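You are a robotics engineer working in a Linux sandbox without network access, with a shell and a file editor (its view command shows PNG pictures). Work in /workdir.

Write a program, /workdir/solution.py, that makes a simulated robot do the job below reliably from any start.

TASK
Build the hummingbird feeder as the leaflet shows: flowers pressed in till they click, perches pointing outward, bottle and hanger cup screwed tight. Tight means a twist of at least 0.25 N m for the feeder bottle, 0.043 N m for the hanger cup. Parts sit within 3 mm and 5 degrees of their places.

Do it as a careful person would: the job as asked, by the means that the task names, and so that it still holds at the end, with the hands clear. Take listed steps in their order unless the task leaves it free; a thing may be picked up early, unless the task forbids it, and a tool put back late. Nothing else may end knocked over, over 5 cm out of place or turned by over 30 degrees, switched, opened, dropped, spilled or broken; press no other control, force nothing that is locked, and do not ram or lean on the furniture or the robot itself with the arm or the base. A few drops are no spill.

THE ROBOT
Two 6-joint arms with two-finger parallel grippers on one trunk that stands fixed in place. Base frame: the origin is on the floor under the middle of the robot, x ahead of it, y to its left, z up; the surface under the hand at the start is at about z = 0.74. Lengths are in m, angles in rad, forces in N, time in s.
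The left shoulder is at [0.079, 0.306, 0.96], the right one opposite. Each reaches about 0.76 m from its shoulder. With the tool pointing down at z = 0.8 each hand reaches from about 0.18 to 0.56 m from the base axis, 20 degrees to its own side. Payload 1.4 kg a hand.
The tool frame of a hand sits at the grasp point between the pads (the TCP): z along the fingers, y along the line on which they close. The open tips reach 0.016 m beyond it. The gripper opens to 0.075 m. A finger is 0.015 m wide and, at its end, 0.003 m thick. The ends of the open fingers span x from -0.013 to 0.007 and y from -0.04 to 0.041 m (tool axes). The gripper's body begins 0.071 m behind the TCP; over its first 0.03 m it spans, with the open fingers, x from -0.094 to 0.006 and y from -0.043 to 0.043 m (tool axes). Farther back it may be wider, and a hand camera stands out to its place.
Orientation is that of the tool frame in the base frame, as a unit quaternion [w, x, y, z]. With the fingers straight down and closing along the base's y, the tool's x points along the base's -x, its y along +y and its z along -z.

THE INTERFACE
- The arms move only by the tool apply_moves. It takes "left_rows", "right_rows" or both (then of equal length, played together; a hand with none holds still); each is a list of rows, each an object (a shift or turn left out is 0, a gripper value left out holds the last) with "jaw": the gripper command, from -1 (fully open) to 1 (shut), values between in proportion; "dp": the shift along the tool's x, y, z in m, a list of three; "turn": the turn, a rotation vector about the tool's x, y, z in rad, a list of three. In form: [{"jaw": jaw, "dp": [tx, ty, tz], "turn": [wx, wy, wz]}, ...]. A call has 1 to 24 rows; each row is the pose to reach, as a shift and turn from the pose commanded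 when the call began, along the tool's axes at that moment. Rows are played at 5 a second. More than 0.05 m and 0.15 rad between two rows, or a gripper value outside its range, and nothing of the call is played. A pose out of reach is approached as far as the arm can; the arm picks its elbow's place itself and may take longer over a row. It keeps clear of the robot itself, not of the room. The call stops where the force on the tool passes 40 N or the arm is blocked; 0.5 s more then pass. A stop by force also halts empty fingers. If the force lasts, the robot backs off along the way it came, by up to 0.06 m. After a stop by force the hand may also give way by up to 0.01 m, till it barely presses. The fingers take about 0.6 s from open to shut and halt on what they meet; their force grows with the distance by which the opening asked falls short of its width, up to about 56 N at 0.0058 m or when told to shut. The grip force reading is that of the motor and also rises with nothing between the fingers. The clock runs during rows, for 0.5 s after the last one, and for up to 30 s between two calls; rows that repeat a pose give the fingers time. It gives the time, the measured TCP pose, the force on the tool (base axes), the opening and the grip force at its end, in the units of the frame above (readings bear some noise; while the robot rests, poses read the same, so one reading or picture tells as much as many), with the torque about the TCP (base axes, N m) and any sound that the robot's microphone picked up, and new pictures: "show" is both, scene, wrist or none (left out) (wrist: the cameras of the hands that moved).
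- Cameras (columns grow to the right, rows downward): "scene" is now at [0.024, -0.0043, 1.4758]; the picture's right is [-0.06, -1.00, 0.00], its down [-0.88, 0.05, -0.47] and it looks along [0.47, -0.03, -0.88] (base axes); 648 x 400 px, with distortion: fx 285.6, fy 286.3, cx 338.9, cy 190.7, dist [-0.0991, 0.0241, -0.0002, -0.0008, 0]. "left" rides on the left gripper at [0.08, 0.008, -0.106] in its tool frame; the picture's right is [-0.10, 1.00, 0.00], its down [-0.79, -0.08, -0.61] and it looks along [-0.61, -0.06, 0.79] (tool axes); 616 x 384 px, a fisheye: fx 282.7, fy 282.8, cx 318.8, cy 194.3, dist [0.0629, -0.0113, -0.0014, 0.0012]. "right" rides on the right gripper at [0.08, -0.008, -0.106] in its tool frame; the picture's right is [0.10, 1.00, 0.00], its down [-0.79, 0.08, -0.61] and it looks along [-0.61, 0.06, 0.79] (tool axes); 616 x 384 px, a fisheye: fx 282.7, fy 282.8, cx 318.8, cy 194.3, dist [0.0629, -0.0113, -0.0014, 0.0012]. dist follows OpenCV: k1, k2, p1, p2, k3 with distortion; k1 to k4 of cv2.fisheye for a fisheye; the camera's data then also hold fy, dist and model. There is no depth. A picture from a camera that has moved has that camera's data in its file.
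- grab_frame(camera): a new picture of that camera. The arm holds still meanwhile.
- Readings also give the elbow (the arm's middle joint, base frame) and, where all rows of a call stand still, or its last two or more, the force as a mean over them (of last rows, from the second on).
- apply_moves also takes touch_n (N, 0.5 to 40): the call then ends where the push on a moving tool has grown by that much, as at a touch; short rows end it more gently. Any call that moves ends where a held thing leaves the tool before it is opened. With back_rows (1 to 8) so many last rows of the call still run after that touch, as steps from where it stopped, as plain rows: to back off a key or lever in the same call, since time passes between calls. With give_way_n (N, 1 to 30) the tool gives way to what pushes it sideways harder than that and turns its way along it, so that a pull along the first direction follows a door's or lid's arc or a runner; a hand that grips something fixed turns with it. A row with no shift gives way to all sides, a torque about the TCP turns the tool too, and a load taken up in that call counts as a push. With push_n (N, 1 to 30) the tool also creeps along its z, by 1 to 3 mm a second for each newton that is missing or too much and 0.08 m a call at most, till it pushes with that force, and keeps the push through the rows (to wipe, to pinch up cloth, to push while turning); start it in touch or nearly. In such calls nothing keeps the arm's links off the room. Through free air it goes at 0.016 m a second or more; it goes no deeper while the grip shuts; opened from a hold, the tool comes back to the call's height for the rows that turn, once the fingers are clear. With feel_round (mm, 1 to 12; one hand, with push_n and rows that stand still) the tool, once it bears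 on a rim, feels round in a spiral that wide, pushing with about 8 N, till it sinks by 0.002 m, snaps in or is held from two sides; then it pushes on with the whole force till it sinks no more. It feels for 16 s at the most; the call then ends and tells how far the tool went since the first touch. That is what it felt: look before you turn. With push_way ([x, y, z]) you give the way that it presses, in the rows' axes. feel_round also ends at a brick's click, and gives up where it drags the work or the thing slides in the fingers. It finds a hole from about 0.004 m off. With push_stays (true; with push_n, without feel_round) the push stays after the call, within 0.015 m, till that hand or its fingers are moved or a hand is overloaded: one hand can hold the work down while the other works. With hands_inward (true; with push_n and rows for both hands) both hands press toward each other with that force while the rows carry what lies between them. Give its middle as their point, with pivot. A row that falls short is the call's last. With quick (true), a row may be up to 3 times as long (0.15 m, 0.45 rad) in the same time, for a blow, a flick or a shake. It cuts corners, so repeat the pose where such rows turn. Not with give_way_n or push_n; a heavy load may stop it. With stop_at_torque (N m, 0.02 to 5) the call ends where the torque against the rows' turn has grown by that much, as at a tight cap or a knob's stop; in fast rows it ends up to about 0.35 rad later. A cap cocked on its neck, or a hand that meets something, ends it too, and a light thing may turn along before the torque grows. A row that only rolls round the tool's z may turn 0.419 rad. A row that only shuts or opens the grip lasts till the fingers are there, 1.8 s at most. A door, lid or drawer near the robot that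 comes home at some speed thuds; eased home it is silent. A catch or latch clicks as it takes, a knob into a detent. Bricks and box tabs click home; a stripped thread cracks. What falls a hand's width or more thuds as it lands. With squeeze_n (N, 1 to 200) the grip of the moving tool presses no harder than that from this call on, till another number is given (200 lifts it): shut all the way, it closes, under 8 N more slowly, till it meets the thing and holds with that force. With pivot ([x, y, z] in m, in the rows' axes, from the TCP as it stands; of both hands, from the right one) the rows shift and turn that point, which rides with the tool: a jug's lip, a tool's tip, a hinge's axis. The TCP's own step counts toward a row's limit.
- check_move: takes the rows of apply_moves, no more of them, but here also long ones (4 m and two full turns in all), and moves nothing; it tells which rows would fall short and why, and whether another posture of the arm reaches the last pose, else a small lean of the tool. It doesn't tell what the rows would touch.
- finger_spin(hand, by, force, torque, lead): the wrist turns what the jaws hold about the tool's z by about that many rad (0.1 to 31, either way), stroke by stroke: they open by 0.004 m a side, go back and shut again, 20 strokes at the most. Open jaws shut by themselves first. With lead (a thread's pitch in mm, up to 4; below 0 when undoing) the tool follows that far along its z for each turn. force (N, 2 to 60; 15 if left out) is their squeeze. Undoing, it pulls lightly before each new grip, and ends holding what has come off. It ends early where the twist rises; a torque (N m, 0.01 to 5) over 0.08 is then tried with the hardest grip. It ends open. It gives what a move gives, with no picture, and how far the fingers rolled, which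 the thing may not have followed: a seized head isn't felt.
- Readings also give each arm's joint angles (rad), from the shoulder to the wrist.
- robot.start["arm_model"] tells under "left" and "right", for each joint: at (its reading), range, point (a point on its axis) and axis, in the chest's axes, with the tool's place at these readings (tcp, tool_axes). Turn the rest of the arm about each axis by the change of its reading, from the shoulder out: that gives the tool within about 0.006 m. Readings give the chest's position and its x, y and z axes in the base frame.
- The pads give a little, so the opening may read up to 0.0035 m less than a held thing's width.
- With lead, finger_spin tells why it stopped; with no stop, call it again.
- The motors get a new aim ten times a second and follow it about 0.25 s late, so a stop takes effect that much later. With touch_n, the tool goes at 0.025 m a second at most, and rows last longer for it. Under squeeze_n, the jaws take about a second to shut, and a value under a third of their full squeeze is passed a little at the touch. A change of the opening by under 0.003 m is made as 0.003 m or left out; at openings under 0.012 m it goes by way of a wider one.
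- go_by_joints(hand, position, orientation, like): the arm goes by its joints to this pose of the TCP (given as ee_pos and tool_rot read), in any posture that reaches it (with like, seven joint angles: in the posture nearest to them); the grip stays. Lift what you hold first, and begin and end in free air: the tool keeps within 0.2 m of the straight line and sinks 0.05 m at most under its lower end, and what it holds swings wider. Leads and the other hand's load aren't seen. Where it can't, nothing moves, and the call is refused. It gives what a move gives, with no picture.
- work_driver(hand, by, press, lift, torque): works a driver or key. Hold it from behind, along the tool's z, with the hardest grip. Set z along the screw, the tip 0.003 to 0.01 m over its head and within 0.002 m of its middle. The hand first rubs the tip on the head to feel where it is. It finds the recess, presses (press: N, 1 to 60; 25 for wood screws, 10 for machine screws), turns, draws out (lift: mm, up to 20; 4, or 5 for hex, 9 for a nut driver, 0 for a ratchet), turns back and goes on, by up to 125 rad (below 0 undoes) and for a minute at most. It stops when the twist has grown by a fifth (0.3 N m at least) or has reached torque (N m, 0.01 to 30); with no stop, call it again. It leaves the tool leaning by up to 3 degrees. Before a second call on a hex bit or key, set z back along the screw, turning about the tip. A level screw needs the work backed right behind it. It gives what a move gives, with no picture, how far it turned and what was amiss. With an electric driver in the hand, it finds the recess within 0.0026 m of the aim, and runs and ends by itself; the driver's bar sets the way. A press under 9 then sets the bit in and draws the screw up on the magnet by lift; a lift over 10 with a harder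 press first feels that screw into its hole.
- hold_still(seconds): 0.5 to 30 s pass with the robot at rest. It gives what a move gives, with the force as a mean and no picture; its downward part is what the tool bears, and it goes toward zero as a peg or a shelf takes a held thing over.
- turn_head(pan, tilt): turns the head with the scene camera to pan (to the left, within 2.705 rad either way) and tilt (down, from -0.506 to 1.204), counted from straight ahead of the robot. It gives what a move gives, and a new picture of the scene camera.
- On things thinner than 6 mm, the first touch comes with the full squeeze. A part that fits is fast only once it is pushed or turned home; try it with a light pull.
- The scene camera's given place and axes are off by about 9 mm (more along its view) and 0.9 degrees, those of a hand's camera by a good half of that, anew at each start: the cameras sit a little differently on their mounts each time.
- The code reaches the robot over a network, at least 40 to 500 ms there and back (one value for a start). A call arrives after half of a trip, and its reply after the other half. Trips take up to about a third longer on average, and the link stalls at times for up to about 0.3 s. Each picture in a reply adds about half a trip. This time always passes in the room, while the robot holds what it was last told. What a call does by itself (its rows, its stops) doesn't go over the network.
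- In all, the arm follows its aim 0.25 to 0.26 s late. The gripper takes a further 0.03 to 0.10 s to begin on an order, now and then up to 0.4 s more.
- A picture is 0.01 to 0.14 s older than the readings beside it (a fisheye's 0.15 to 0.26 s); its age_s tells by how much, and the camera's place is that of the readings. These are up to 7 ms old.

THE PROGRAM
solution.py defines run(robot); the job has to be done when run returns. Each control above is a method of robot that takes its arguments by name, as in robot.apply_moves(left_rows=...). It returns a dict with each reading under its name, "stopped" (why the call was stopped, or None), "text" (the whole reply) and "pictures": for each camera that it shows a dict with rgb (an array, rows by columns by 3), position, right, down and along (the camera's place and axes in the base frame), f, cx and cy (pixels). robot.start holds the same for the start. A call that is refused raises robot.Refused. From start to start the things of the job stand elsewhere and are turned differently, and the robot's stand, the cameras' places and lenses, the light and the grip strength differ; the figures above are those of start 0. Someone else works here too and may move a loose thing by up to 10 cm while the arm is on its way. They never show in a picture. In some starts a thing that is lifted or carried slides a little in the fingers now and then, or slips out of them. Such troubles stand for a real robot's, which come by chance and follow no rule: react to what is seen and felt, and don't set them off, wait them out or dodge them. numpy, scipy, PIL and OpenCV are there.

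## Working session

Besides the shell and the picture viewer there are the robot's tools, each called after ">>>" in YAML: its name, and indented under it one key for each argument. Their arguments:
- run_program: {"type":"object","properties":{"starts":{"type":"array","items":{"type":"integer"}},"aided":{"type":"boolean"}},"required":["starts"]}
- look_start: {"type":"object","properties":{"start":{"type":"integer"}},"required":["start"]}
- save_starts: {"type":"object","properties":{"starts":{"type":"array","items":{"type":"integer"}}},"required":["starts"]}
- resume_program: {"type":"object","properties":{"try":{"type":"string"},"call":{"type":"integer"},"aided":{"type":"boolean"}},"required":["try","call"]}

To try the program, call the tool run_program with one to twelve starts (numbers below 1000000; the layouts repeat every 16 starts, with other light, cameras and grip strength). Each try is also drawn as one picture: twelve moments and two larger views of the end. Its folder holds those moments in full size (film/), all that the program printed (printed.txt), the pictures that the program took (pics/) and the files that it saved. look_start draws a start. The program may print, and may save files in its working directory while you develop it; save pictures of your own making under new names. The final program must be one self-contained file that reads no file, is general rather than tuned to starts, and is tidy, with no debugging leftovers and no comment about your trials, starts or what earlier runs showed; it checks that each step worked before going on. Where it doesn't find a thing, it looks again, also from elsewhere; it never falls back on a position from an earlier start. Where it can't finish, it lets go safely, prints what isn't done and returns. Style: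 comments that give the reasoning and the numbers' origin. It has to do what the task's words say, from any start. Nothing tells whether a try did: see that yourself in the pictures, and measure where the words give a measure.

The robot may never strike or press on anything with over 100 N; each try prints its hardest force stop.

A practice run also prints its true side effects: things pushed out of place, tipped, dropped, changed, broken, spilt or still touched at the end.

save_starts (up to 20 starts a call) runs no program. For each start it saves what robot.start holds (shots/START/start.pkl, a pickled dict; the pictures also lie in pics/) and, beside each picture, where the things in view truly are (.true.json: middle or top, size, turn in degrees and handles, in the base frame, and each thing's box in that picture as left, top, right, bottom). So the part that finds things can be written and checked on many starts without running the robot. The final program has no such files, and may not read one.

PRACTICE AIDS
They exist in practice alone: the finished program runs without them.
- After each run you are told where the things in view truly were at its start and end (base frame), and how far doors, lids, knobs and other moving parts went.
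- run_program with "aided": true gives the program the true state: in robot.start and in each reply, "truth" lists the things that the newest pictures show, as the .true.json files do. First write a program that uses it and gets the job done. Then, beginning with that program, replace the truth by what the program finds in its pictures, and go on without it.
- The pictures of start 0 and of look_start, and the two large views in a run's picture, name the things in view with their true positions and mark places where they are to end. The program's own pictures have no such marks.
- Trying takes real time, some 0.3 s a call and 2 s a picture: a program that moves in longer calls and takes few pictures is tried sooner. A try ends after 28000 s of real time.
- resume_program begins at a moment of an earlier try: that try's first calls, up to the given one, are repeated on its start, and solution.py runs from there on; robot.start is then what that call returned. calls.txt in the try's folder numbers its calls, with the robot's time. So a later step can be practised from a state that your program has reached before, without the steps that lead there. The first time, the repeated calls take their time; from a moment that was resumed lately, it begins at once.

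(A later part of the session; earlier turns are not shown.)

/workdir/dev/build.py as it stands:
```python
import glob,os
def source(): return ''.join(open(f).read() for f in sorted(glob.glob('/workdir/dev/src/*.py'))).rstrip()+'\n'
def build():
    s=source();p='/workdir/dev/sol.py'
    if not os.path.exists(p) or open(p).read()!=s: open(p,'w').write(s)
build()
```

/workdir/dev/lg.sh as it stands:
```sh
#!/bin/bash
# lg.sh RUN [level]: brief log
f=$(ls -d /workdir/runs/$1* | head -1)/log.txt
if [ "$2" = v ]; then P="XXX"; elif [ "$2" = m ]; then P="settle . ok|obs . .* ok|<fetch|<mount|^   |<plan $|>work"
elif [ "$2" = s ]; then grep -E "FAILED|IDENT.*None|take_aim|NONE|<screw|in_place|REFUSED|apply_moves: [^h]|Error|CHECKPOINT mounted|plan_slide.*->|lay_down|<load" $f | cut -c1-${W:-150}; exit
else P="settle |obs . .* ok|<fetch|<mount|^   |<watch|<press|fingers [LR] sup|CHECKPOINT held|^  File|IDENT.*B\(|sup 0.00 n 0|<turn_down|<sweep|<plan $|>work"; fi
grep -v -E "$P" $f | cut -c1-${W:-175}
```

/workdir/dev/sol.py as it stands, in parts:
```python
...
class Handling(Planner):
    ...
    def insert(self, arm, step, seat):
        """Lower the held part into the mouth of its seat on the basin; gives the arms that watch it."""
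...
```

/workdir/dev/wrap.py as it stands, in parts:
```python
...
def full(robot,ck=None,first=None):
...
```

```bash
cd /workdir/dev/src; cat 90_job.py; cat > /workdir/solution.py <<'E'
import sys; sys.path.insert(0,'/workdir/dev')
from wrap import *
def run(robot): full(robot)
E
cd /workdir/tmp/m && OMP_NUM_THREADS=1 /usr/bin/time -v python -c "
import sys; sys.path.insert(0,'/workdir/dev')
import build, sol" 2>&1 | grep -E "Maximum res|Elapsed"
```

```text
# ---------------------------------------------------------------- the job

# One part to mount.  seats: its poses on the basin that are all the same place.  mouth: the height over the seat at
# which the two first meet.  inside: a height that it only gets to in its hole.  play: how freely it then sits.
# pushes (N): they rise till it clicks, if it is to click.
Step = namedtuple("Step", "name kind seats mouth inside play pushes clicks thread", defaults=((), False, None))
# turns, pitch: from where it catches to its seat.  grip: the hand's height over the table.  facet: the turn between
# equal grips.  twist (N m): what is asked, and twice the reading's noise.  pushes, squeeze (N): for tightening.
Thread = namedtuple("Thread", "turns pitch grip facet twist pushes squeeze")

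SNUG = spread(0.25 * MM, 0.015)
COVER_STEPS = [Step("cover", COVER, shift(z=0.026) @ turn(Z, THIRDS), 0.0126, 0.0035,
                    spread((0.6 * MM, 0.6 * MM, 0.2 * MM), (0.003, 0.003, 0.015)), [6])]
FLOWER_STEPS = [Step(f"flower {k + 1}", FLOWER, turn(Z, angle) @ shift(TUBE_CIRCLE * MM, 0, 0.0195) @ turn(Z, circle(12)),
                     0.0127, 0.007, SNUG, [8, 13, 18, 23, 28, 35], True) for k, angle in enumerate(THIRDS)]
PERCH_STEPS = [Step(f"perch {k + 1}", PERCH, seat[None], 0.0188, 0.009, SNUG, [8, 14]) for k, seat in enumerate(PERCH_SEATS)]
BOTTLE_STEPS = [Step("bottle", BOTTLE, shift(z=0.0228) @ turn(Z, circle(12)), 0.0158, 0.0133, spread(0.3 * MM, 0.005),
                     thread=Thread(2.5, 4.3 * MM, 0.135, 45 * DEG, 0.25 + 0.07, [18, 21, 24, 27], 200))]
CUP_STEPS = [Step("hanger cup", CUP, shift(z=0.1588) @ turn(Z, circle(12)), 0.011, 0.008, SNUG,
                  thread=Thread(3, 1.5 * MM, 0.19, 5 * DEG, 0.043 + 0.07, [7, 9, 11], 20))]
# In the leaflet's order, each with how near to a shoulder the basin should stand, and whether it needs room round it.
STAGES = [(COVER_STEPS, 0.48, False), (FLOWER_STEPS, 0.48, False), (PERCH_STEPS, 0.39, True), (BOTTLE_STEPS, 0.41, True), (CUP_STEPS, 0.41, True)]
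STEPS = [step for steps, _, _ in STAGES for step in steps]


class Job(Screwing):
    def __init__(self, robot):
        super().__init__(robot)
        self.done, self.doubted = {}, set()

    def loose(self, kind):
        return [thing for thing in self.things if thing.kind is kind and thing not in self.done.values()]

    def off_seat(self, thing, step):
        """How a part lies from the nearest of a step's seats: how far aside, how much higher, how much turned."""
        pose = inverse(self.basin.pose()) @ thing.pose()
        miss = inverse(step.seats[angle_between(step.seats, pose).argmin()]) @ pose
        any_turn = len(step.seats) > 3
        return np.linalg.norm(miss[:2, 3]), miss[2, 3], np.arccos(min(miss[2, 2], 1)) if any_turn else angle_between(miss, np.eye(4))

    def in_mouth(self, thing, step):
        aside, height, angle = self.off_seat(thing, step)
        return thing.known and thing.kind is step.kind and aside < 3.5 * MM and height < step.inside and angle < 12 * DEG

    def in_place(self, thing, step):
        aside, height, angle = self.off_seat(thing, step)
        return np.hypot(aside, height) < 3 * MM and angle < 5 * DEG

    def anchor(self):
        """Mounted parts sit at their seats, but for their play: a cover that has shifted must not mislead."""
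        for step in STEPS:
            thing = self.done.get(step.name)
            if thing:
                seat = step.seats[angle_between(step.seats, thing.value).argmin()]
                if len(step.seats) > 3:
                    seat = seat @ turn(Z, heading(inverse(seat) @ thing.value))
                thing.put(self.basin, self.basin.pose() @ seat, step.play, SLACK_MOUNTED)
        self.basin.loosen(spread(1 * MM, (0.002, 0.002, 0.02)))

    def leave_on_basin(self, arm, thing):
        """From now on a mishap must not lift the part: the basin would come along."""
        thing.put(self.basin, thing.pose(), spread(1.5 * MM, 0.04), SLACK_MOUNTED)
        arm.held = None

    def recover(self):
        """After a mishap: empty hands, clear of everything, and lost parts marked as such."""
        for arm in self.arms:
            if arm.held and not arm.gripping():
                arm.held.lose()
                arm.held = None
            elif arm.held and any(self.in_mouth(arm.held, step) for step in STEPS):
                self.leave_on_basin(arm, arm.held)
        for arm in sorted(self.arms, key=lambda arm: arm.held is not None):
            if arm.held:
                if self.room(arm, arm.q[None])[0] < 0.5 * ROOM:
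                    self.move_clear(arm, ((0, LIFT), (BACK / 2, LIFT / 2), (0, LIFT / 3)))
                self.lay_down(arm)
            else:
                if arm.jaw == 0:
                    self.open_up(arm)
                if self.room(arm, arm.q[None])[0] < 0.5 * ROOM:
                    self.back_off(arm)

    def fetch(self, steps):
        """Get a part for one of these steps into a hand; gives that arm."""
        things = self.loose(steps[0].kind)
        goals = self.goals(things[0], np.concatenate([step.seats for step in steps]))
        for attempt in range(5):
            pick = self.plan([thing for thing in things if thing.known], goals)
            if pick is None:
                break
            try:
                self.take(pick)
                return pick.arm
            except (Changed, Blocked):
                self.recover()
            except Failed:
                if pick.thing.parent is None:
                    pick.thing.lose()
                raise
        raise Failed(f"there is no way to take and mount a {steps[0].kind.name}")

    def set_in(self, steps):
        """Get the fingers on a part that is in the mouth of a seat; gives the arm, the part, the step and who watches."""
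        self.left.heard = self.right.heard = ""
        for thing, step in ((thing, step) for step in steps for thing in self.loose(step.kind)):
            if self.in_mouth(thing, step):  # left there by a mishap
                for pick in self.all_picks([thing]):
                    if thing.kind.grips.mounts[pick.index]:
                        self.grasp(pick)
                        return pick.arm, thing, step, [pick.arm]
                raise Failed(f"no hand gets at the {thing.kind.name} in its seat")
        thing = self.fetch(steps).held
        for attempt in range(3):
            arm, seat = self.bring(thing, np.concatenate([step.seats for step in steps]))
            step = min(steps, key=lambda step: np.linalg.norm(step.seats[0, :3, 3] - seat[:3, 3]))
            self.anchor()
            try:
                watchers, thing.turned = self.insert(arm, step, seat), 0.0
                return arm, thing, step, watchers
            except Changed:
                pass
        raise Failed("the basin does not stay in its place")

    def press_home(self, arm, thing, step):
        """Tells whether the part has clicked."""
        for push in step.pushes:
            if "snap" in arm.heard:
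                break
            if push > thing.kind.squeeze:  # the pads hold about as much as they squeeze
                arm.set_jaw(0, squeeze_n=50)
            arm.press(thing.middle(), -push * Z)
        return "snap" in arm.heard

    def behold(self, thing, watchers):
        """Look at a part on the basin, from other sides if need be; tells whether it was seen."""
        ways = []
        while not self.watch(watchers, thing):
            if len(ways) == 3:
                return False
            watchers = [self.nearer(thing.middle())]
            self.post(watchers[0], thing.middle(), ways, without=[thing])
            ways.append(unit(thing.middle() - watchers[0].camera.pose()[:3, 3]))
        return True

    def mount(self, steps):
        arm, thing, step, watchers = self.set_in(steps)
        self.leave_on_basin(arm, thing)
        if step.thread:
            fast, watchers = self.screw(arm, thing, step), [arm]
        else:
            fast = self.press_home(arm, thing, step)
        self.open_up(arm)
        self.back_off(arm)
        seen = self.behold(thing, watchers)
        if not fast:  # a click, or the twist at the thread's end, tells more than any picture
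            if not seen:
                thing.lose()
            if not seen or not self.in_place(thing, step):
                raise Failed(f"the {thing.kind.name} is not on its seat")
            if step.clicks and step.name not in self.doubted:
                self.doubted.add(step.name)
                raise Failed(f"the {thing.kind.name} has not clicked")
        self.done[step.name] = thing

    def work_through(self, steps, reach, apron):
        """These steps, in any order among themselves."""
        mishaps, ready = 0, False
        while True:
            left = [step for step in steps if step.name not in self.done]
            if not left:
                return
            try:
                if not ready:
                    self.recover()
                    self.search([thing for thing in self.things if mishaps == 0 and not self.done or thing.kind.colour != BOARD])
                    self.bring_near(reach, apron)
                    ready = True
                self.mount(left)
            except Failed as mishap:
                print(f"Trying again: {mishap}.")
                mishaps, ready = mishaps + 1, False
                if mishaps == 10:
                    raise

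    def check_perches(self):
        """They alone sit loosely, so they may have come out since."""
        self.anchor()
        for step in PERCH_STEPS:
            thing = self.done[step.name]
            if not self.behold(thing, []):
                thing.lose()
            if not thing.known or not self.in_place(thing, step):
                del self.done[step.name]

    def build(self):
        self.calibrate()
        for stage in STAGES:
            self.work_through(*stage)
        self.check_perches()
        self.work_through(*STAGES[2])

    def stand_clear(self):
        for _ in range(3):
            try:
                self.recover()
                return self.park(*self.arms)
            except Failed as mishap:
                print(f"Trying again: {mishap}.")


def run(robot):
    job = Job(robot)
    try:
        job.build()
    except Failed as mishap:
        print(f"Giving up: {mishap}.")
    job.stand_clear()
    undone = [step.name for step in STEPS if step.name not in job.done]
    print("Not done: " + ", ".join(undone) + "." if undone else "The feeder is built.")
```

```bash
cd /workdir/tmp/m && OMP_NUM_THREADS=1 python -c "
import sys,time,resource; sys.path.insert(0,'/workdir/dev')
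t=time.time()
import build, sol
print(time.time()-t, resource.getrusage(0).ru_maxrss/1e3)"; cat /workdir/solution.py; df -h /workdir | tail -1; du -sh /workdir/runs
```

```text
5.990620136260986 117.004
import sys; sys.path.insert(0,'/workdir/dev')
from wrap import *
def run(robot): full(robot)
/dev/vda        252G  2.6G   79G   4% /
1.1G	/workdir/runs
```

>>> run_program:
  starts: [48,49,50,51,52,54]

```text
start 48: the program ran to its end; ended at 1739 s after 969 calls; force stops 0; side effects: none; picture: runs/037_start48/film.png
truly, at the start (base frame, m): feeder basin middle [0.497, -0.066, 0.76], turned 170.0 degrees; feeder cover middle [0.427, 0.24, 0.749], turned -121.0 degrees; feeder perch middle [0.526, -0.517, 0.747], turned 135.0 degrees; feeder perch middle [0.503, -0.237, 0.754], turned 57.0 degrees; feeder perch middle [0.437, -0.424, 0.747], turned -76.0 degrees; feeder flower middle [0.537, 0.044, 0.752], turned 21.0 degrees; feeder flower middle [0.582, 0.303, 0.76], turned 163.0 degrees; feeder flower middle [0.595, 0.153, 0.752], turned -148.0 degrees; feeder bottle middle [0.36, -0.111, 0.767], turned 82.0 degrees; hanger cup middle [0.363, -0.239, 0.763], turned 65.0 degrees; bottle rack middle [0.43, -0.26, 0.755], turned -90.0 degrees; perch board middle [0.555, -0.33, 0.755], turned -90.0 degrees; flower board middle [0.559, 0.215, 0.752], turned -91.0 degrees
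truly, at the end (base frame, m): feeder basin middle [0.392, 0.119, 0.76], turned 171.0 degrees; feeder cover middle [0.391, 0.111, 0.775], turned 171.0 degrees; feeder perch middle [0.315, 0.081, 0.761], turned -159.0 degrees; feeder perch middle [0.403, 0.19, 0.761], turned 80.0 degrees; feeder perch middle [0.437, -0.424, 0.747], turned -76.0 degrees; feeder flower middle [0.353, 0.096, 0.772], turned 24.0 degrees; feeder flower middle [0.397, 0.15, 0.772], turned -5.0 degrees; feeder flower middle [0.421, 0.085, 0.772], turned 174.0 degrees; feeder bottle middle [0.36, -0.111, 0.767], turned 82.0 degrees; hanger cup middle [0.363, -0.239, 0.763], turned 65.0 degrees; bottle rack middle [0.43, -0.26, 0.755], turned -90.0 degrees; new diaphragm middle [0.46, -0.73, 0.749], turned -90.0 degrees; perch board middle [0.555, -0.33, 0.755], turned -90.0 degrees; flower board middle [0.559, 0.215, 0.752], turned -91.0 degrees
Trying again: the left camera does not find the basin.
Trying again: the flower is not on its seat.
Trying again: the left hand does not get to the flower.
Trying again: the left hand does not get to the flower.
Trying again: the flower does not go into its seat.
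Trying again: the right arm finds no free way.
Trying again: the right camera does not find the perch.
Trying again: the perch is not on its seat.
Trying again: the right hand does not get to the perch.
Trying again: there is no way to take and mount a perch.
Trying again: there is no way to take and mount a perch.
Trying again: there is no way to take and mount a perch.
Trying again: there is no way to take and mount a perch.
Trying again: there is no way to take and mount a perch.
Trying again: there is no way to take and mount a perch.
Giving up there is no way to take and mount a perch
undone ['perch 2', 'bottle', 'hanger cup'] real 1881 cpu 200

start 49: the program ran to its end; ended at 1451 s after 937 calls; force stops 0; side effects: none; picture: runs/037_start49/film.png
truly, at the start (base frame, m): feeder basin middle [0.469, -0.022, 0.76], turned 91.0 degrees; feeder cover middle [0.338, 0.165, 0.749], turned 26.0 degrees; feeder perch middle [0.54, -0.304, 0.754], turned -51.0 degrees; feeder perch middle [0.364, -0.39, 0.747], turned 105.0 degrees; feeder perch middle [0.495, -0.446, 0.754], turned -161.0 degrees; feeder flower middle [0.485, 0.329, 0.752], turned 28.0 degrees; feeder flower middle [0.302, 0.035, 0.752], turned -11.0 degrees; feeder flower middle [0.458, 0.178, 0.752], turned 105.0 degrees; feeder bottle middle [0.495, -0.15, 0.768], turned -173.0 degrees; hanger cup middle [0.391, -0.426, 0.767], turned 53.0 degrees; bottle rack middle [0.358, -0.231, 0.755], turned -103.0 degrees; perch board middle [0.505, -0.33, 0.755], turned -90.0 degrees; flower board middle [0.512, 0.223, 0.752], turned -101.0 degrees; water filter leaflet middle [0.681, -0.29, 0.873], turned 90.0 degrees; feeder leaflet middle [0.688, 0.159, 0.873],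 turned -90.0 degrees
truly, at the end (base frame, m): feeder basin middle [0.353, 0.02, 0.76], turned 43.0 degrees; feeder cover middle [0.347, 0.027, 0.775], turned 163.0 degrees; feeder perch middle [0.402, -0.033, 0.761], turned -48.0 degrees; feeder perch middle [0.268, 0.008, 0.761], turned -167.0 degrees; feeder perch middle [0.371, 0.104, 0.761], turned 72.0 degrees; feeder flower middle [0.374, -0.003, 0.772], turned -77.0 degrees; feeder flower middle [0.359, 0.064, 0.772], turned 162.0 degrees; feeder flower middle [0.308, 0.017, 0.772], turned 45.0 degrees; feeder bottle middle [0.347, 0.026, 0.837], turned -24.0 degrees; hanger cup middle [0.386, -0.444, 0.767], turned 58.0 degrees; bottle rack middle [0.358, -0.231, 0.755], turned -103.0 degrees; new diaphragm middle [0.41, -0.73, 0.749], turned -90.0 degrees; perch board middle [0.505, -0.33, 0.755], turned -90.0 degrees; flower board middle [0.512, 0.223, 0.752], turned -101.0 degrees
Trying again: the right camera does not find the hanger cup.
Trying again: there is no way to take and mount a hanger cup.
Trying again: there is no way to take and mount a hanger cup.
Trying again: there is no way to take and mount a hanger cup.
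Trying again: there is no way to take and mount a hanger cup.
Trying again: there is no way to take and mount a hanger cup.
Trying again: there is no way to take and mount a hanger cup.
Trying again: there is no way to take and mount a hanger cup.
Trying again: there is no way to take and mount a hanger cup.
Trying again: there is no way to take and mount a hanger cup.
Giving up there is no way to take and mount a hanger cup
undone ['hanger cup'] real 1871 cpu 247

start 50: the program ran to its end; ended at 137 s after 75 calls; force stops 0; side effects: none; picture: runs/037_start50/film.png
truly, at the start (base frame, m): feeder basin middle [0.584, -0.005, 0.76], turned 0.0 degrees; feeder cover middle [0.437, 0.076, 0.749], turned -97.0 degrees; feeder perch middle [0.62, -0.194, 0.751], turned 97.0 degrees; feeder perch middle [0.632, -0.33, 0.763], turned 62.0 degrees; feeder perch middle [0.413, -0.431, 0.747], turned -140.0 degrees; feeder flower middle [0.482, 0.232, 0.752], turned 18.0 degrees; feeder flower middle [0.559, 0.227, 0.752], turned 167.0 degrees; feeder flower middle [0.42, -0.042, 0.752], turned 5.0 degrees; feeder bottle middle [0.428, -0.244, 0.775], turned 72.0 degrees; hanger cup middle [0.448, -0.095, 0.763], turned 179.0 degrees; bottle rack middle [0.451, -0.247, 0.755], turned -104.0 degrees; perch board middle [0.618, -0.313, 0.755], turned -89.0 degrees
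truly, at the end (base frame, m): feeder basin middle [0.584, -0.005, 0.76], turned 0.0 degrees; feeder cover middle [0.437, 0.076, 0.749], turned -97.0 degrees; feeder perch middle [0.62, -0.194, 0.751], turned 97.0 degrees; feeder perch middle [0.632, -0.33, 0.763], turned 62.0 degrees; feeder perch middle [0.413, -0.431, 0.747], turned -140.0 degrees; feeder flower middle [0.482, 0.232, 0.752], turned 18.0 degrees; feeder flower middle [0.559, 0.227, 0.752], turned 167.0 degrees; feeder flower middle [0.42, -0.042, 0.752], turned 5.0 degrees; feeder bottle middle [0.428, -0.244, 0.775], turned 72.0 degrees; hanger cup middle [0.448, -0.095, 0.763], turned 179.0 degrees; bottle rack middle [0.451, -0.247, 0.755], turned -104.0 degrees; new diaphragm middle [0.51, -0.68, 0.749], turned -90.0 degrees
Giving up the right camera does not make out the basin and its own fingers
undone ['cover', 'flower 1', 'flower 2', 'flower 3', 'perch 1', 'perch 2', 'perch 3', 'bottle', 'hanger cup'] real 133 cpu 17

start 51: the program ran to its end; ended at 968 s after 663 calls; force stops 0; side effects: none; picture: runs/037_start51/film.png
truly, at the start (base frame, m): feeder basin middle [0.517, -0.108, 0.76], turned -86.0 degrees; feeder cover middle [0.444, 0.091, 0.749], turned -85.0 degrees; feeder perch middle [0.539, -0.451, 0.755], turned 111.0 degrees; feeder perch middle [0.48, -0.55, 0.747], turned -124.0 degrees; feeder perch middle [0.337, -0.277, 0.747], turned -175.0 degrees; feeder flower middle [0.444, 0.19, 0.752], turned -4.0 degrees; feeder flower middle [0.512, 0.286, 0.752], turned -29.0 degrees; feeder flower middle [0.529, 0.196, 0.752], turned -23.0 degrees; feeder bottle middle [0.38, -0.181, 0.768], turned 84.0 degrees; hanger cup middle [0.389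, -0.404, 0.767], turned 156.0 degrees; bottle rack middle [0.444, -0.304, 0.755], turned -86.0 degrees; perch board middle [0.568, -0.368, 0.755], turned -88.0 degrees; flower board middle [0.568, 0.176, 0.752], turned -86.0 degrees
truly, at the end (base frame, m): feeder basin middle [0.377, 0.067, 0.76], turned -86.0 degrees; feeder cover middle [0.385, 0.067, 0.775], turned -86.0 degrees; feeder perch middle [0.541, -0.449, 0.755], turned 112.0 degrees; feeder perch middle [0.43, 0.0, 0.761], turned -55.0 degrees; feeder perch middle [0.305, 0.062, 0.761], turned -177.0 degrees; feeder flower middle [0.403, 0.103, 0.772], turned -56.0 degrees; feeder flower middle [0.346, 0.065, 0.772], turned -116.0 degrees; feeder flower middle [0.408, 0.034, 0.772], turned -146.0 degrees; feeder bottle middle [0.38, -0.181, 0.768], turned 84.0 degrees; hanger cup middle [0.389, -0.404, 0.767], turned 156.0 degrees; bottle rack middle [0.444, -0.304, 0.755], turned -86.0 degrees; perch board middle [0.568, -0.368, 0.755], turned -88.0 degrees; new diaphragm middle [0.46, -0.78, 0.749], turned -90.0 degrees
Trying again: the right arm cannot reach that far.
Trying again: the right hand does not get to the perch.
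Trying again: there is no way to take and mount a perch.
Trying again: there is no way to take and mount a perch.
Trying again: there is no way to take and mount a perch.
Trying again: there is no way to take and mount a perch.
Trying again: there is no way to take and mount a perch.
Trying again: there is no way to take and mount a perch.
Trying again: there is no way to take and mount a perch.
Trying again: there is no way to take and mount a perch.
Giving up there is no way to take and mount a perch
undone ['perch 2', 'bottle', 'hanger cup'] real 1213 cpu 111

start 52: the program ran to its end; ended at 1989 s after 1317 calls; force stops 0; side effects: hb basin on the floor; hb cover on the floor; hb flower0 on the floor; hb flower1 on the floor; hb flower2 on the floor; hb perch2 on the floor; picture: runs/037_start52/film.png
truly, at the start (base frame, m): feeder basin middle [0.46, -0.032, 0.76], turned -166.0 degrees; feeder cover middle [0.457, 0.195, 0.749], turned 37.0 degrees; feeder perch middle [0.566, -0.297, 0.751], turned -167.0 degrees; feeder perch middle [0.626, -0.204, 0.751], turned -91.0 degrees; feeder perch middle [0.526, -0.394, 0.747], turned 23.0 degrees; feeder flower middle [0.653, 0.291, 0.752], turned 4.0 degrees; feeder flower middle [0.601, 0.245, 0.76], turned 149.0 degrees; feeder flower middle [0.576, 0.31, 0.752], turned -147.0 degrees; feeder bottle middle [0.394, -0.251, 0.768], turned -122.0 degrees; hanger cup middle [0.549, -0.143, 0.767], turned -135.0 degrees; bottle rack middle [0.48, -0.26, 0.755], turned -90.0 degrees; perch board middle [0.605, -0.33, 0.755], turned -90.0 degrees; flower board middle [0.61, 0.19, 0.752], turned -90.0 degrees
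truly, at the end (base frame, m): feeder basin middle [0.603, -0.022, 0.02], turned -138.0 degrees; feeder cover middle [0.609, -0.028, 0.035], turned -17.0 degrees; feeder perch middle [0.179, -0.001, 0.06], turned -70.0 degrees; feeder perch middle [0.626, -0.204, 0.751], turned -91.0 degrees; feeder perch middle [0.181, -0.212, 0.014], turned 122.0 degrees; feeder flower middle [0.648, -0.02, 0.032], turned -19.0 degrees; feeder flower middle [0.597, -0.067, 0.032], turned 15.0 degrees; feeder flower middle [0.582, 0.001, 0.032], turned 162.0 degrees; feeder bottle middle [0.394, -0.251, 0.768], turned -122.0 degrees; hanger cup middle [0.549, -0.143, 0.767], turned -135.0 degrees; bottle rack middle [0.48, -0.26, 0.755], turned -90.0 degrees; new diaphragm middle [0.51, -0.73, 0.749], turned -90.0 degrees; perch board middle [0.605, -0.33, 0.755], turned -90.0 degrees
Trying again: the flower is not on its seat.
Trying again: the left camera does not find the basin.
Trying again: the right camera does not find the basin.
Trying again: the right camera does not find the basin.
Trying again: there is no way to take and mount a perch.
Trying again: there is no way to take and mount a perch.
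Trying again: there is no way to take and mount a perch.
Trying again: there is no way to take and mount a perch.
Trying again: there is no way to take and mount a perch.
Trying again: there is no way to take and mount a perch.
Trying again: there is no way to take and mount a perch.
Giving up there is no way to take and mount a perch
undone ['perch 1', 'perch 2', 'perch 3', 'bottle', 'hanger cup'] real 2313 cpu 278

start 54: the program ran to its end; ended at 483 s after 292 calls; force stops 0; side effects: none; picture: runs/037_start54/film.png
truly, at the start (base frame, m): 
truly, at the end (base frame, m): 
Trying again: there is no way to take and mount a flower.
Trying again: there is no way to take and mount a flower.
Trying again: there is no way to take and mount a flower.
Trying again: there is no way to take and mount a flower.
Trying again: there is no way to take and mount a flower.
Trying again: there is no way to take and mount a flower.
Trying again: there is no way to take and mount a flower.
Trying again: there is no way to take and mount a flower.
Trying again: there is no way to take and mount a flower.
Trying again: there is no way to take and mount a flower.
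Giving up there is no way to take and mount a flower
undone ['flower 2', 'flower 3', 'perch 1', 'perch 2', 'perch 3', 'bottle', 'hanger cup'] real 557 cpu 87
```

```bash
cd /workdir/dev; ./lg.sh 037_start50 v | cut -c1-150 | head -70
```

```text
[7] obs S basin ok sup 0.04 0.05 0.85 n 149 rel [142.7 14.3 18.6 mm 0.0 -1.2 30.2 deg] own 132.3 0.3s
[11] fingers L sup 0.67 cam [1.1 -0.7 9.4 mm -0.6 0.6 -0.1 deg]
[11] obs L basin ok sup 0.19 0.21 0.90 n 379 rel [-3.9 -14.4 7.3 mm -2.1 -2.9 -0.8 deg] own 9.2 0.3s
[15] fingers L sup 0.75 cam [0.9 -0.4 0.1 mm -0.2 -0.3 0.1 deg]
[15] obs L basin ok sup 0.87 n 358 rel [-3.5 -0.3 -1.0 mm 0.3 -0.1 0.0 deg] own 3.0 0.1s
[19] fingers L sup 0.69 cam [-0.1 -0.1 -0.1 mm -0.0 0.0 -0.0 deg]
[19] obs L basin ok sup 0.87 n 362 rel [3.5 0.3 0.1 mm -0.2 -0.2 0.2 deg] own 1.2 0.1s
[23] obs L basin ok sup 0.88 n 370 rel [-1.4 -0.8 0.5 mm 0.0 -0.2 0.0 deg] own 0.7 0.1s
[27] obs L basin ok sup 0.78 n 421 rel [-0.5 0.9 -1.3 mm 0.2 0.1 0.0 deg] own 1.5 0.1s
[34] fingers R sup 0.87 cam [-0.3 -5.6 -2.5 mm -0.3 0.0 0.7 deg]
[34] obs R basin ok sup 0.90 n 371 rel [8.0 -9.7 -6.4 mm -0.9 0.9 -1.4 deg] own 8.9 0.1s
[38] fingers R sup 0.52 cam [0.0 0.0 0.0 mm 0.0 0.0 0.0 deg]
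[38] obs R basin ok sup 0.42 0.62 0.61 0.25 0.29 n 340 rel [-3.1 -3.4 -2.8 mm -0.1 0.9 0.0 deg] own 1.4 0.4s
[42] fingers R sup 0.53 cam [0.0 0.0 0.0 mm 0.0 0.0 0.0 deg]
[42] obs R basin ok sup 0.86 n 446 rel [-1.2 -0.5 -0.8 mm -0.3 0.7 -0.2 deg] own 1.3 0.1s
[45] fingers R sup 0.55 cam [0.0 0.0 0.0 mm 0.0 0.0 0.0 deg]
[45] obs R basin ok sup 0.87 n 446 rel [-0.1 -0.0 -0.1 mm -0.0 0.2 -0.0 deg] own 0.5 0.1s
[49] fingers R sup 0.47 cam [0.0 0.0 0.0 mm 0.0 0.0 0.0 deg]
[49] obs R basin ok sup 0.37 0.92 n 502 rel [0.5 -4.4 1.8 mm -0.4 -0.0 -0.2 deg] own 2.4 0.2s
[52] fingers R sup 0.45 cam [0.0 0.0 0.0 mm 0.0 0.0 0.0 deg]
[52] obs R basin ok sup 0.66 0.64 n 288 rel [-0.0 -0.4 -0.3 mm 0.2 0.0 0.1 deg] own 0.2 0.1s
[55] fingers R sup 0.42 cam [0.0 0.0 0.0 mm 0.0 0.0 0.0 deg]
[55] obs R basin ok sup 0.91 n 509 rel [0.6 -2.0 1.1 mm -0.1 -0.0 -0.2 deg] own 0.9 0.1s
[59] fingers R sup 0.51 cam [0.0 0.0 0.0 mm 0.0 0.0 0.0 deg]
[59] obs R basin ok sup 0.87 n 437 rel [-0.2 3.1 -0.8 mm 0.0 0.2 -0.0 deg] own 1.1 0.1s
[62] fingers R sup 0.50 cam [0.0 0.0 0.0 mm 0.0 0.0 0.0 deg]
[62] obs R basin ok sup 0.88 n 440 rel [-0.0 0.5 0.1 mm 0.0 0.1 0.0 deg] own 0.3 0.1s
[66] fingers R sup 0.47 cam [0.0 0.0 0.0 mm 0.0 0.0 0.0 deg]
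[66] obs R basin ok sup 0.66 0.64 n 288 rel [-0.1 -0.5 -0.4 mm 0.1 0.1 -0.0 deg] own 0.3 0.3s
[69] fingers R sup 0.43 cam [0.0 0.0 0.0 mm 0.0 0.0 0.0 deg]
[69] obs R basin ok sup 0.91 n 501 rel [0.1 -1.8 0.2 mm -0.1 0.0 -0.1 deg] own 0.5 0.1s
[72] fingers R sup 0.47 cam [0.0 0.0 0.0 mm 0.0 0.0 0.0 deg]
[72] obs R basin ok sup 0.64 0.64 n 286 rel [0.0 -0.4 -0.1 mm 0.1 0.0 -0.0 deg] own 0.2 0.1s
[72] FAILED the right camera does not make out the basin and its own fingers
   basin (576.3 17.1 0.1 | yaw 31.8 tilt 0.0) mid [0.583 0.021 0.76 ]
   cover unknown
   bottle unknown
   cup unknown
   flower4 unknown
   perch5 unknown
   flower6 unknown
   perch7 unknown
   flower8 unknown
   perch9 unknown
   bottleB unknown
   flowerB unknown
   perchB unknown
```

```bash
cd /workdir/dev; ./lg.sh 037_start52 s | uniq | head -70
```

```text
[132] IDENT at [0.258 0.193] -> None [0.35 0.35 0.2  0.17 0.16 0.16] 0.6s
[136] IDENT at [0.258 0.193] -> None [0.23 0.17 0.17 0.16 0.15 0.13] 0.5s
[186] in_place cover aside 0.4 height -0.2 angle 0.6
[186] CHECKPOINT mounted cover t=312 cpu=51
[241] CHECKPOINT mounted flower 1 t=387 cpu=62
[244] >take_aim left lag [ -1.  27. -12.  11.   7.  -0.] F [0.1 0.6 0.7]
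[363] >take_aim left lag [ -4.  10. -31.  19.   4.  -2.] F [-1.2  1.2 -0.4]
[366] CHECKPOINT mounted flower 2 t=556 cpu=74
[374] >take_aim left lag [ -6.  19. -23.   7. -10.  -7.] F [-2.2  0.   1.2]
[447] apply_moves: stopped in row 5 (left hand): the arm was blocked; the commanded pose is now the measured one
[447] >take_aim left lag [  1.  88.  57. 218. -55.   2.] F [ 0.9 -1.  -0.4]
[448] FAILED the left arm stopped: stopped in row 5 (left hand): the arm was blocked; the commanded pose is now the measured one
[449] apply_moves: stopped in row 6 (left hand): the arm was blocked; the commanded pose is now the measured one
[449] >take_aim left lag [  3. 120.  69. 284. -65.   4.] F [ 0.9  0.8 -0.1]
[450] FAILED the left arm stopped: stopped in row 6 (left hand): the arm was blocked; the commanded pose is now the measured one
[451] apply_moves: stopped in row 8 (left hand): the arm was blocked; the commanded pose is now the measured one
[451] >take_aim left lag [  2. 156.  82. 385. -84.   2.] F [-0.5  0.6  1.6]
[452] FAILED the left arm stopped: stopped in row 8 (left hand): the arm was blocked; the commanded pose is now the measured one
[454] apply_moves: stopped in row 8 (left hand): the arm was blocked; the commanded pose is now the measured one
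[454] >take_aim left lag [   3.  190.  102.  476. -104.   -4.] F [0.1 0.9 0.3]
[455] FAILED the left arm stopped: stopped in row 8 (left hand): the arm was blocked; the commanded pose is now the measured one
[457] apply_moves: stopped in row 9 (left hand): the arm was blocked; the commanded pose is now the measured one
[457] >take_aim left lag [   4.  245.  110.  597. -126.    6.] F [-3.   2.5  5.1]
[458] FAILED the left arm stopped: stopped in row 9 (left hand): the arm was blocked; the commanded pose is now the measured one
[463] in_place flower 3 aside 8.1 height 2.4 angle 7.8
[463] FAILED the flower is not on its seat
[474] >take_aim right lag [ 11.   7.   8. -22.   1.   1.] F [-1.2  0.1  0.6]
[524] CHECKPOINT mounted flower 3 t=768 cpu=96
[528] <plan_slide (462.3 -48.9 0.4 | yaw 101.5 tilt 0.1) unease 10.2 edge 0.188 -> (342.3 -48.9 0.4 | yaw 101.5 tilt 0.1) 0.0
[544] FAILED the left camera does not find the basin
[564] FAILED the right camera does not find the basin
[565] >lay_down right perch5
[625] IDENT at [0.708 0.1  ] -> None [0.15 0.13 0.11 0.11 0.1  0.1 ] 2.3s
[628] IDENT at [0.708 0.1  ] -> None [0.22 0.22 0.22 0.18 0.18 0.16] 2.1s
[640] IDENT at [0.72  0.106] -> None [0.19 0.18 0.18 0.18 0.17 0.16] 2.4s
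[643] IDENT at [0.72  0.106] -> None [0.21 0.2  0.19 0.19 0.18 0.15] 2.1s
[663] FAILED the right camera does not find the basin
[664] >lay_down right perch9
[713] IDENT at [0.714 0.1  ] -> None [0.13 0.13 0.12 0.11 0.11 0.1 ] 2.4s
[716] IDENT at [0.714 0.1  ] -> None [0.16 0.16 0.16 0.16 0.15 0.15] 2.3s
[730] IDENT at [0.708 0.325] -> None [0.14 0.13 0.12 0.12 0.11 0.11] 2.2s
[733] IDENT at [0.708 0.325] -> None [0.21 0.21 0.19 0.19 0.19 0.18] 2.2s
[740] IDENT at [0.708 0.1  ] -> None [0.15 0.14 0.13 0.13 0.12 0.12] 2.3s
[743] IDENT at [0.708 0.1  ] -> None [0.17 0.15 0.15 0.15 0.14 0.14] 2.0s
[755] IDENT at [0.723 0.103] -> None [0.2  0.16 0.15 0.14 0.14 0.13] 2.3s
[759] IDENT at [0.723 0.103] -> None [0.21 0.2  0.2  0.19 0.18 0.18] 2.4s
[759] <plan NONE
[759] FAILED there is no way to take and mount a perch
[808] IDENT at [0.714 0.1  ] -> None [0.14 0.12 0.12 0.12 0.12 0.11] 2.2s
[811] IDENT at [0.714 0.1  ] -> None [0.18 0.16 0.15 0.14 0.14 0.13] 1.9s
[825] IDENT at [0.705 0.325] -> None [0.19 0.16 0.13 0.12 0.12 0.11] 2.3s
[827] >take_aim left lag [ -4.  28. -38.  25.  -9.  -8.] F [-2.8 -0.7 -0.4]
[829] IDENT at [0.705 0.325] -> None [0.2  0.19 0.16 0.14 0.14 0.14] 2.1s
[836] IDENT at [0.705 0.1  ] -> None [0.18 0.17 0.15 0.14 0.12 0.12] 2.0s
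[839] IDENT at [0.705 0.1  ] -> None [0.21 0.21 0.15 0.15 0.15 0.14] 2.1s
[851] IDENT at [0.72  0.106] -> None [0.19 0.19 0.18 0.18 0.17 0.17] 2.3s
[854] IDENT at [0.72  0.106] -> None [0.22 0.21 0.18 0.15 0.15 0.15] 2.1s
[854] <plan NONE
[854] FAILED there is no way to take and mount a perch
[903] IDENT at [0.714 0.1  ] -> None [0.13 0.13 0.12 0.11 0.1  0.1 ] 2.1s
[906] IDENT at [0.714 0.1  ] -> None [0.16 0.16 0.15 0.15 0.15 0.15] 2.4s
[915] >take_aim left lag [ -4.   4.   7. -22.   7.   7.] F [-2.3  0.1  0.1]
[921] IDENT at [0.708 0.325] -> None [0.15 0.14 0.14 0.14 0.13 0.12] 2.5s
[924] IDENT at [0.708 0.325] -> None [0.24 0.24 0.22 0.22 0.22 0.2 ] 2.3s
[931] IDENT at [0.708 0.1  ] -> None [0.13 0.13 0.12 0.12 0.12 0.11] 2.1s
[934] IDENT at [0.708 0.1  ] -> None [0.18 0.18 0.16 0.16 0.16 0.15] 2.1s
[946] IDENT at [0.72  0.106] -> None [0.19 0.18 0.18 0.18 0.18 0.17] 2.3s
[948] >take_aim left lag [ -7.  10.   3. -23. -11.  -8.] F [-2.2  0.4 -0.1]
[950] IDENT at [0.72  0.106] -> None [0.21 0.2  0.2  0.19 0.19 0.18] 2.3s
[950] <plan NONE
```

```bash
cd /workdir/dev; awk -F'[][]' '$2>=524 && $2<=568' ../runs/037_start52/log.txt | cut -c1-190; python ov.py 037_start50 '00[34]*fingers*'
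```

```text
[524] obs R basin ok sup 0.87 n 635 rel [-0.3 0.2 0.8 mm 0.1 0.0 0.1 deg] own 0.2 0.2s
[524] obs R flower6 ok sup 0.88 n 73 rel [0.2 0.1 -0.2 mm 0.6 -0.7 0.2 deg] own 0.3 0.0s
[524] <watch 1/1 in base (-19.5 -34.4 19.3 | yaw 0.0 tilt 3.2) sd [0.3 0.4 0.4 mm 0.7 0.6 0.5 deg] F -0.5
[524] CHECKPOINT mounted flower 3 t=768 cpu=96
[524] <mount None
[524] CHECKPOINT stage perch 1 t=768 cpu=96
[524] >work_through 
[528] obs S basin ok sup 0.77 n 265 rel [-0.9 -0.5 -0.5 mm 0.1 0.0 0.3 deg] own 0.7 0.1s
[528] <plan_slide (462.3 -48.9 0.4 | yaw 101.5 tilt 0.1) unease 10.2 edge 0.188 -> (342.3 -48.9 0.4 | yaw 101.5 tilt 0.1) 0.0
[528] >grasp left basin (462.3 -48.9 0.4 | yaw 101.5 tilt 0.1) k8 w17 at [74.576  0.    21.576] z [-0.707  0.    -0.707] open 33 tilt 45 c 4.5
[533] obs L basin ok sup 0.67 0.66 n 389 rel [0.9 -1.6 -1.0 mm -0.1 -0.4 0.1 deg] own 0.4 0.7s
[534] settle l ok 0 [0.3 -0.5 -0.6 mm -0.2 -0.1 -0.2 deg] -> [0.3 -0.5 -0.6 mm -0.2 -0.1 -0.2 deg]
[535] obs L basin ok sup 0.62 0.61 n 373 rel [0.1 -0.5 -0.4 mm 0.1 -0.0 0.1 deg] own 0.1 0.9s
[537] settle l ok 1 [-1.6 1.1 -0.6 mm 0.1 -0.2 0.1 deg] -> [-0.4 0.2 -0.7 mm 0.2 0.1 -0.2 deg]
[542] apply_moves: heard: thud, thud, thud
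[544] obs L basin NO sup 0.07 0.06 0.11 0.08 0.09 n 369 rel [0.0 0.0 0.0 mm 0.0 0.0 0.0 deg] own 0.0 1.6s
[544] FAILED the left camera does not find the basin
[548] obs S basin NO sup 0.08 0.08 0.16 0.09 0.10 n 291 rel [0.0 0.0 0.0 mm 0.0 0.0 0.0 deg] own 0.0 0.8s
[548] obs S basin NO sup 0.08 0.08 0.14 0.16 0.15 n 291 rel [0.0 0.0 0.0 mm 0.0 0.0 0.0 deg] own 0.0 0.9s
[548] <plan_slide (345.6 -46.2 0.0 | yaw 102.2 tilt 0.0) unease 0.0 edge 0.188 none
[548] <plan 
[548] >grasp right perch5 (583.3 -304.3 11.0 | yaw -167.6 tilt 47.9) k63 w13 at [ 2.   0.  41.3] z [ 0.  0. -1.] open 29 tilt 48 c 0.5
[552] obs R perch5 ok sup 0.90 n 124 rel [0.3 0.7 -1.3 mm -0.3 -0.1 -0.4 deg] own 0.2 0.0s
[553] settle r ok 0 [0.1 -0.4 0.1 mm 0.0 -0.1 0.1 deg] -> [0.1 -0.4 0.1 mm 0.0 -0.1 0.1 deg]
[554] obs R perch5 ok sup 0.89 n 140 rel [-0.6 0.1 -0.2 mm -0.2 -0.1 -0.0 deg] own 0.0 0.0s
[556] settle r ok 1 [-0.9 1.0 0.3 mm 0.0 -0.2 0.1 deg] -> [0.1 -0.2 0.3 mm 0.4 0.0 -0.0 deg]
[560] obs R perch5 ok sup 0.93 n 134 rel [-0.7 -0.6 0.0 mm 0.1 0.1 -0.1 deg] own 0.9 0.0s
[560] CHECKPOINT held0 t=829 cpu=102
[560] <take width 13.3 grip off [-0.7 0.4 0.3 mm 0.6 -0.0 0.1 deg]
[560] CHECKPOINT held perch5 t=829 cpu=102
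[560] <fetch None
[560] >insert right seat [-32.5    56.292   3.4  ] basin (345.6 -46.2 0.0 | yaw 102.2 tilt 0.0)
[564] obs R basin NO sup 0.01 0.01 0.02 0.02 0.02 n 365 rel [0.0 0.0 0.0 mm 0.0 0.0 0.0 deg] own 0.0 1.3s
[564] FAILED the right camera does not find the basin
[565] >lay_down right perch5Traceback (most recent call last):
  File "/workdir/dev/ov.py", line 7, in <module>
    run=glob.glob('/workdir/runs/'+sys.argv[1].replace(':','_start')+('' if ':' in sys.argv[1] else '_*'))[0];ims=[]
        ~~~~~~~~~~~~~~~~~~~~~~~~~~~~~~~~~~~~~~~~~~~~~~~~~~~~~~~~~~~~~~~~~~~~~~~~~~~~~~~~~~~~~~~~~~~~~~~~~~^^^
IndexError: list index out of range
```

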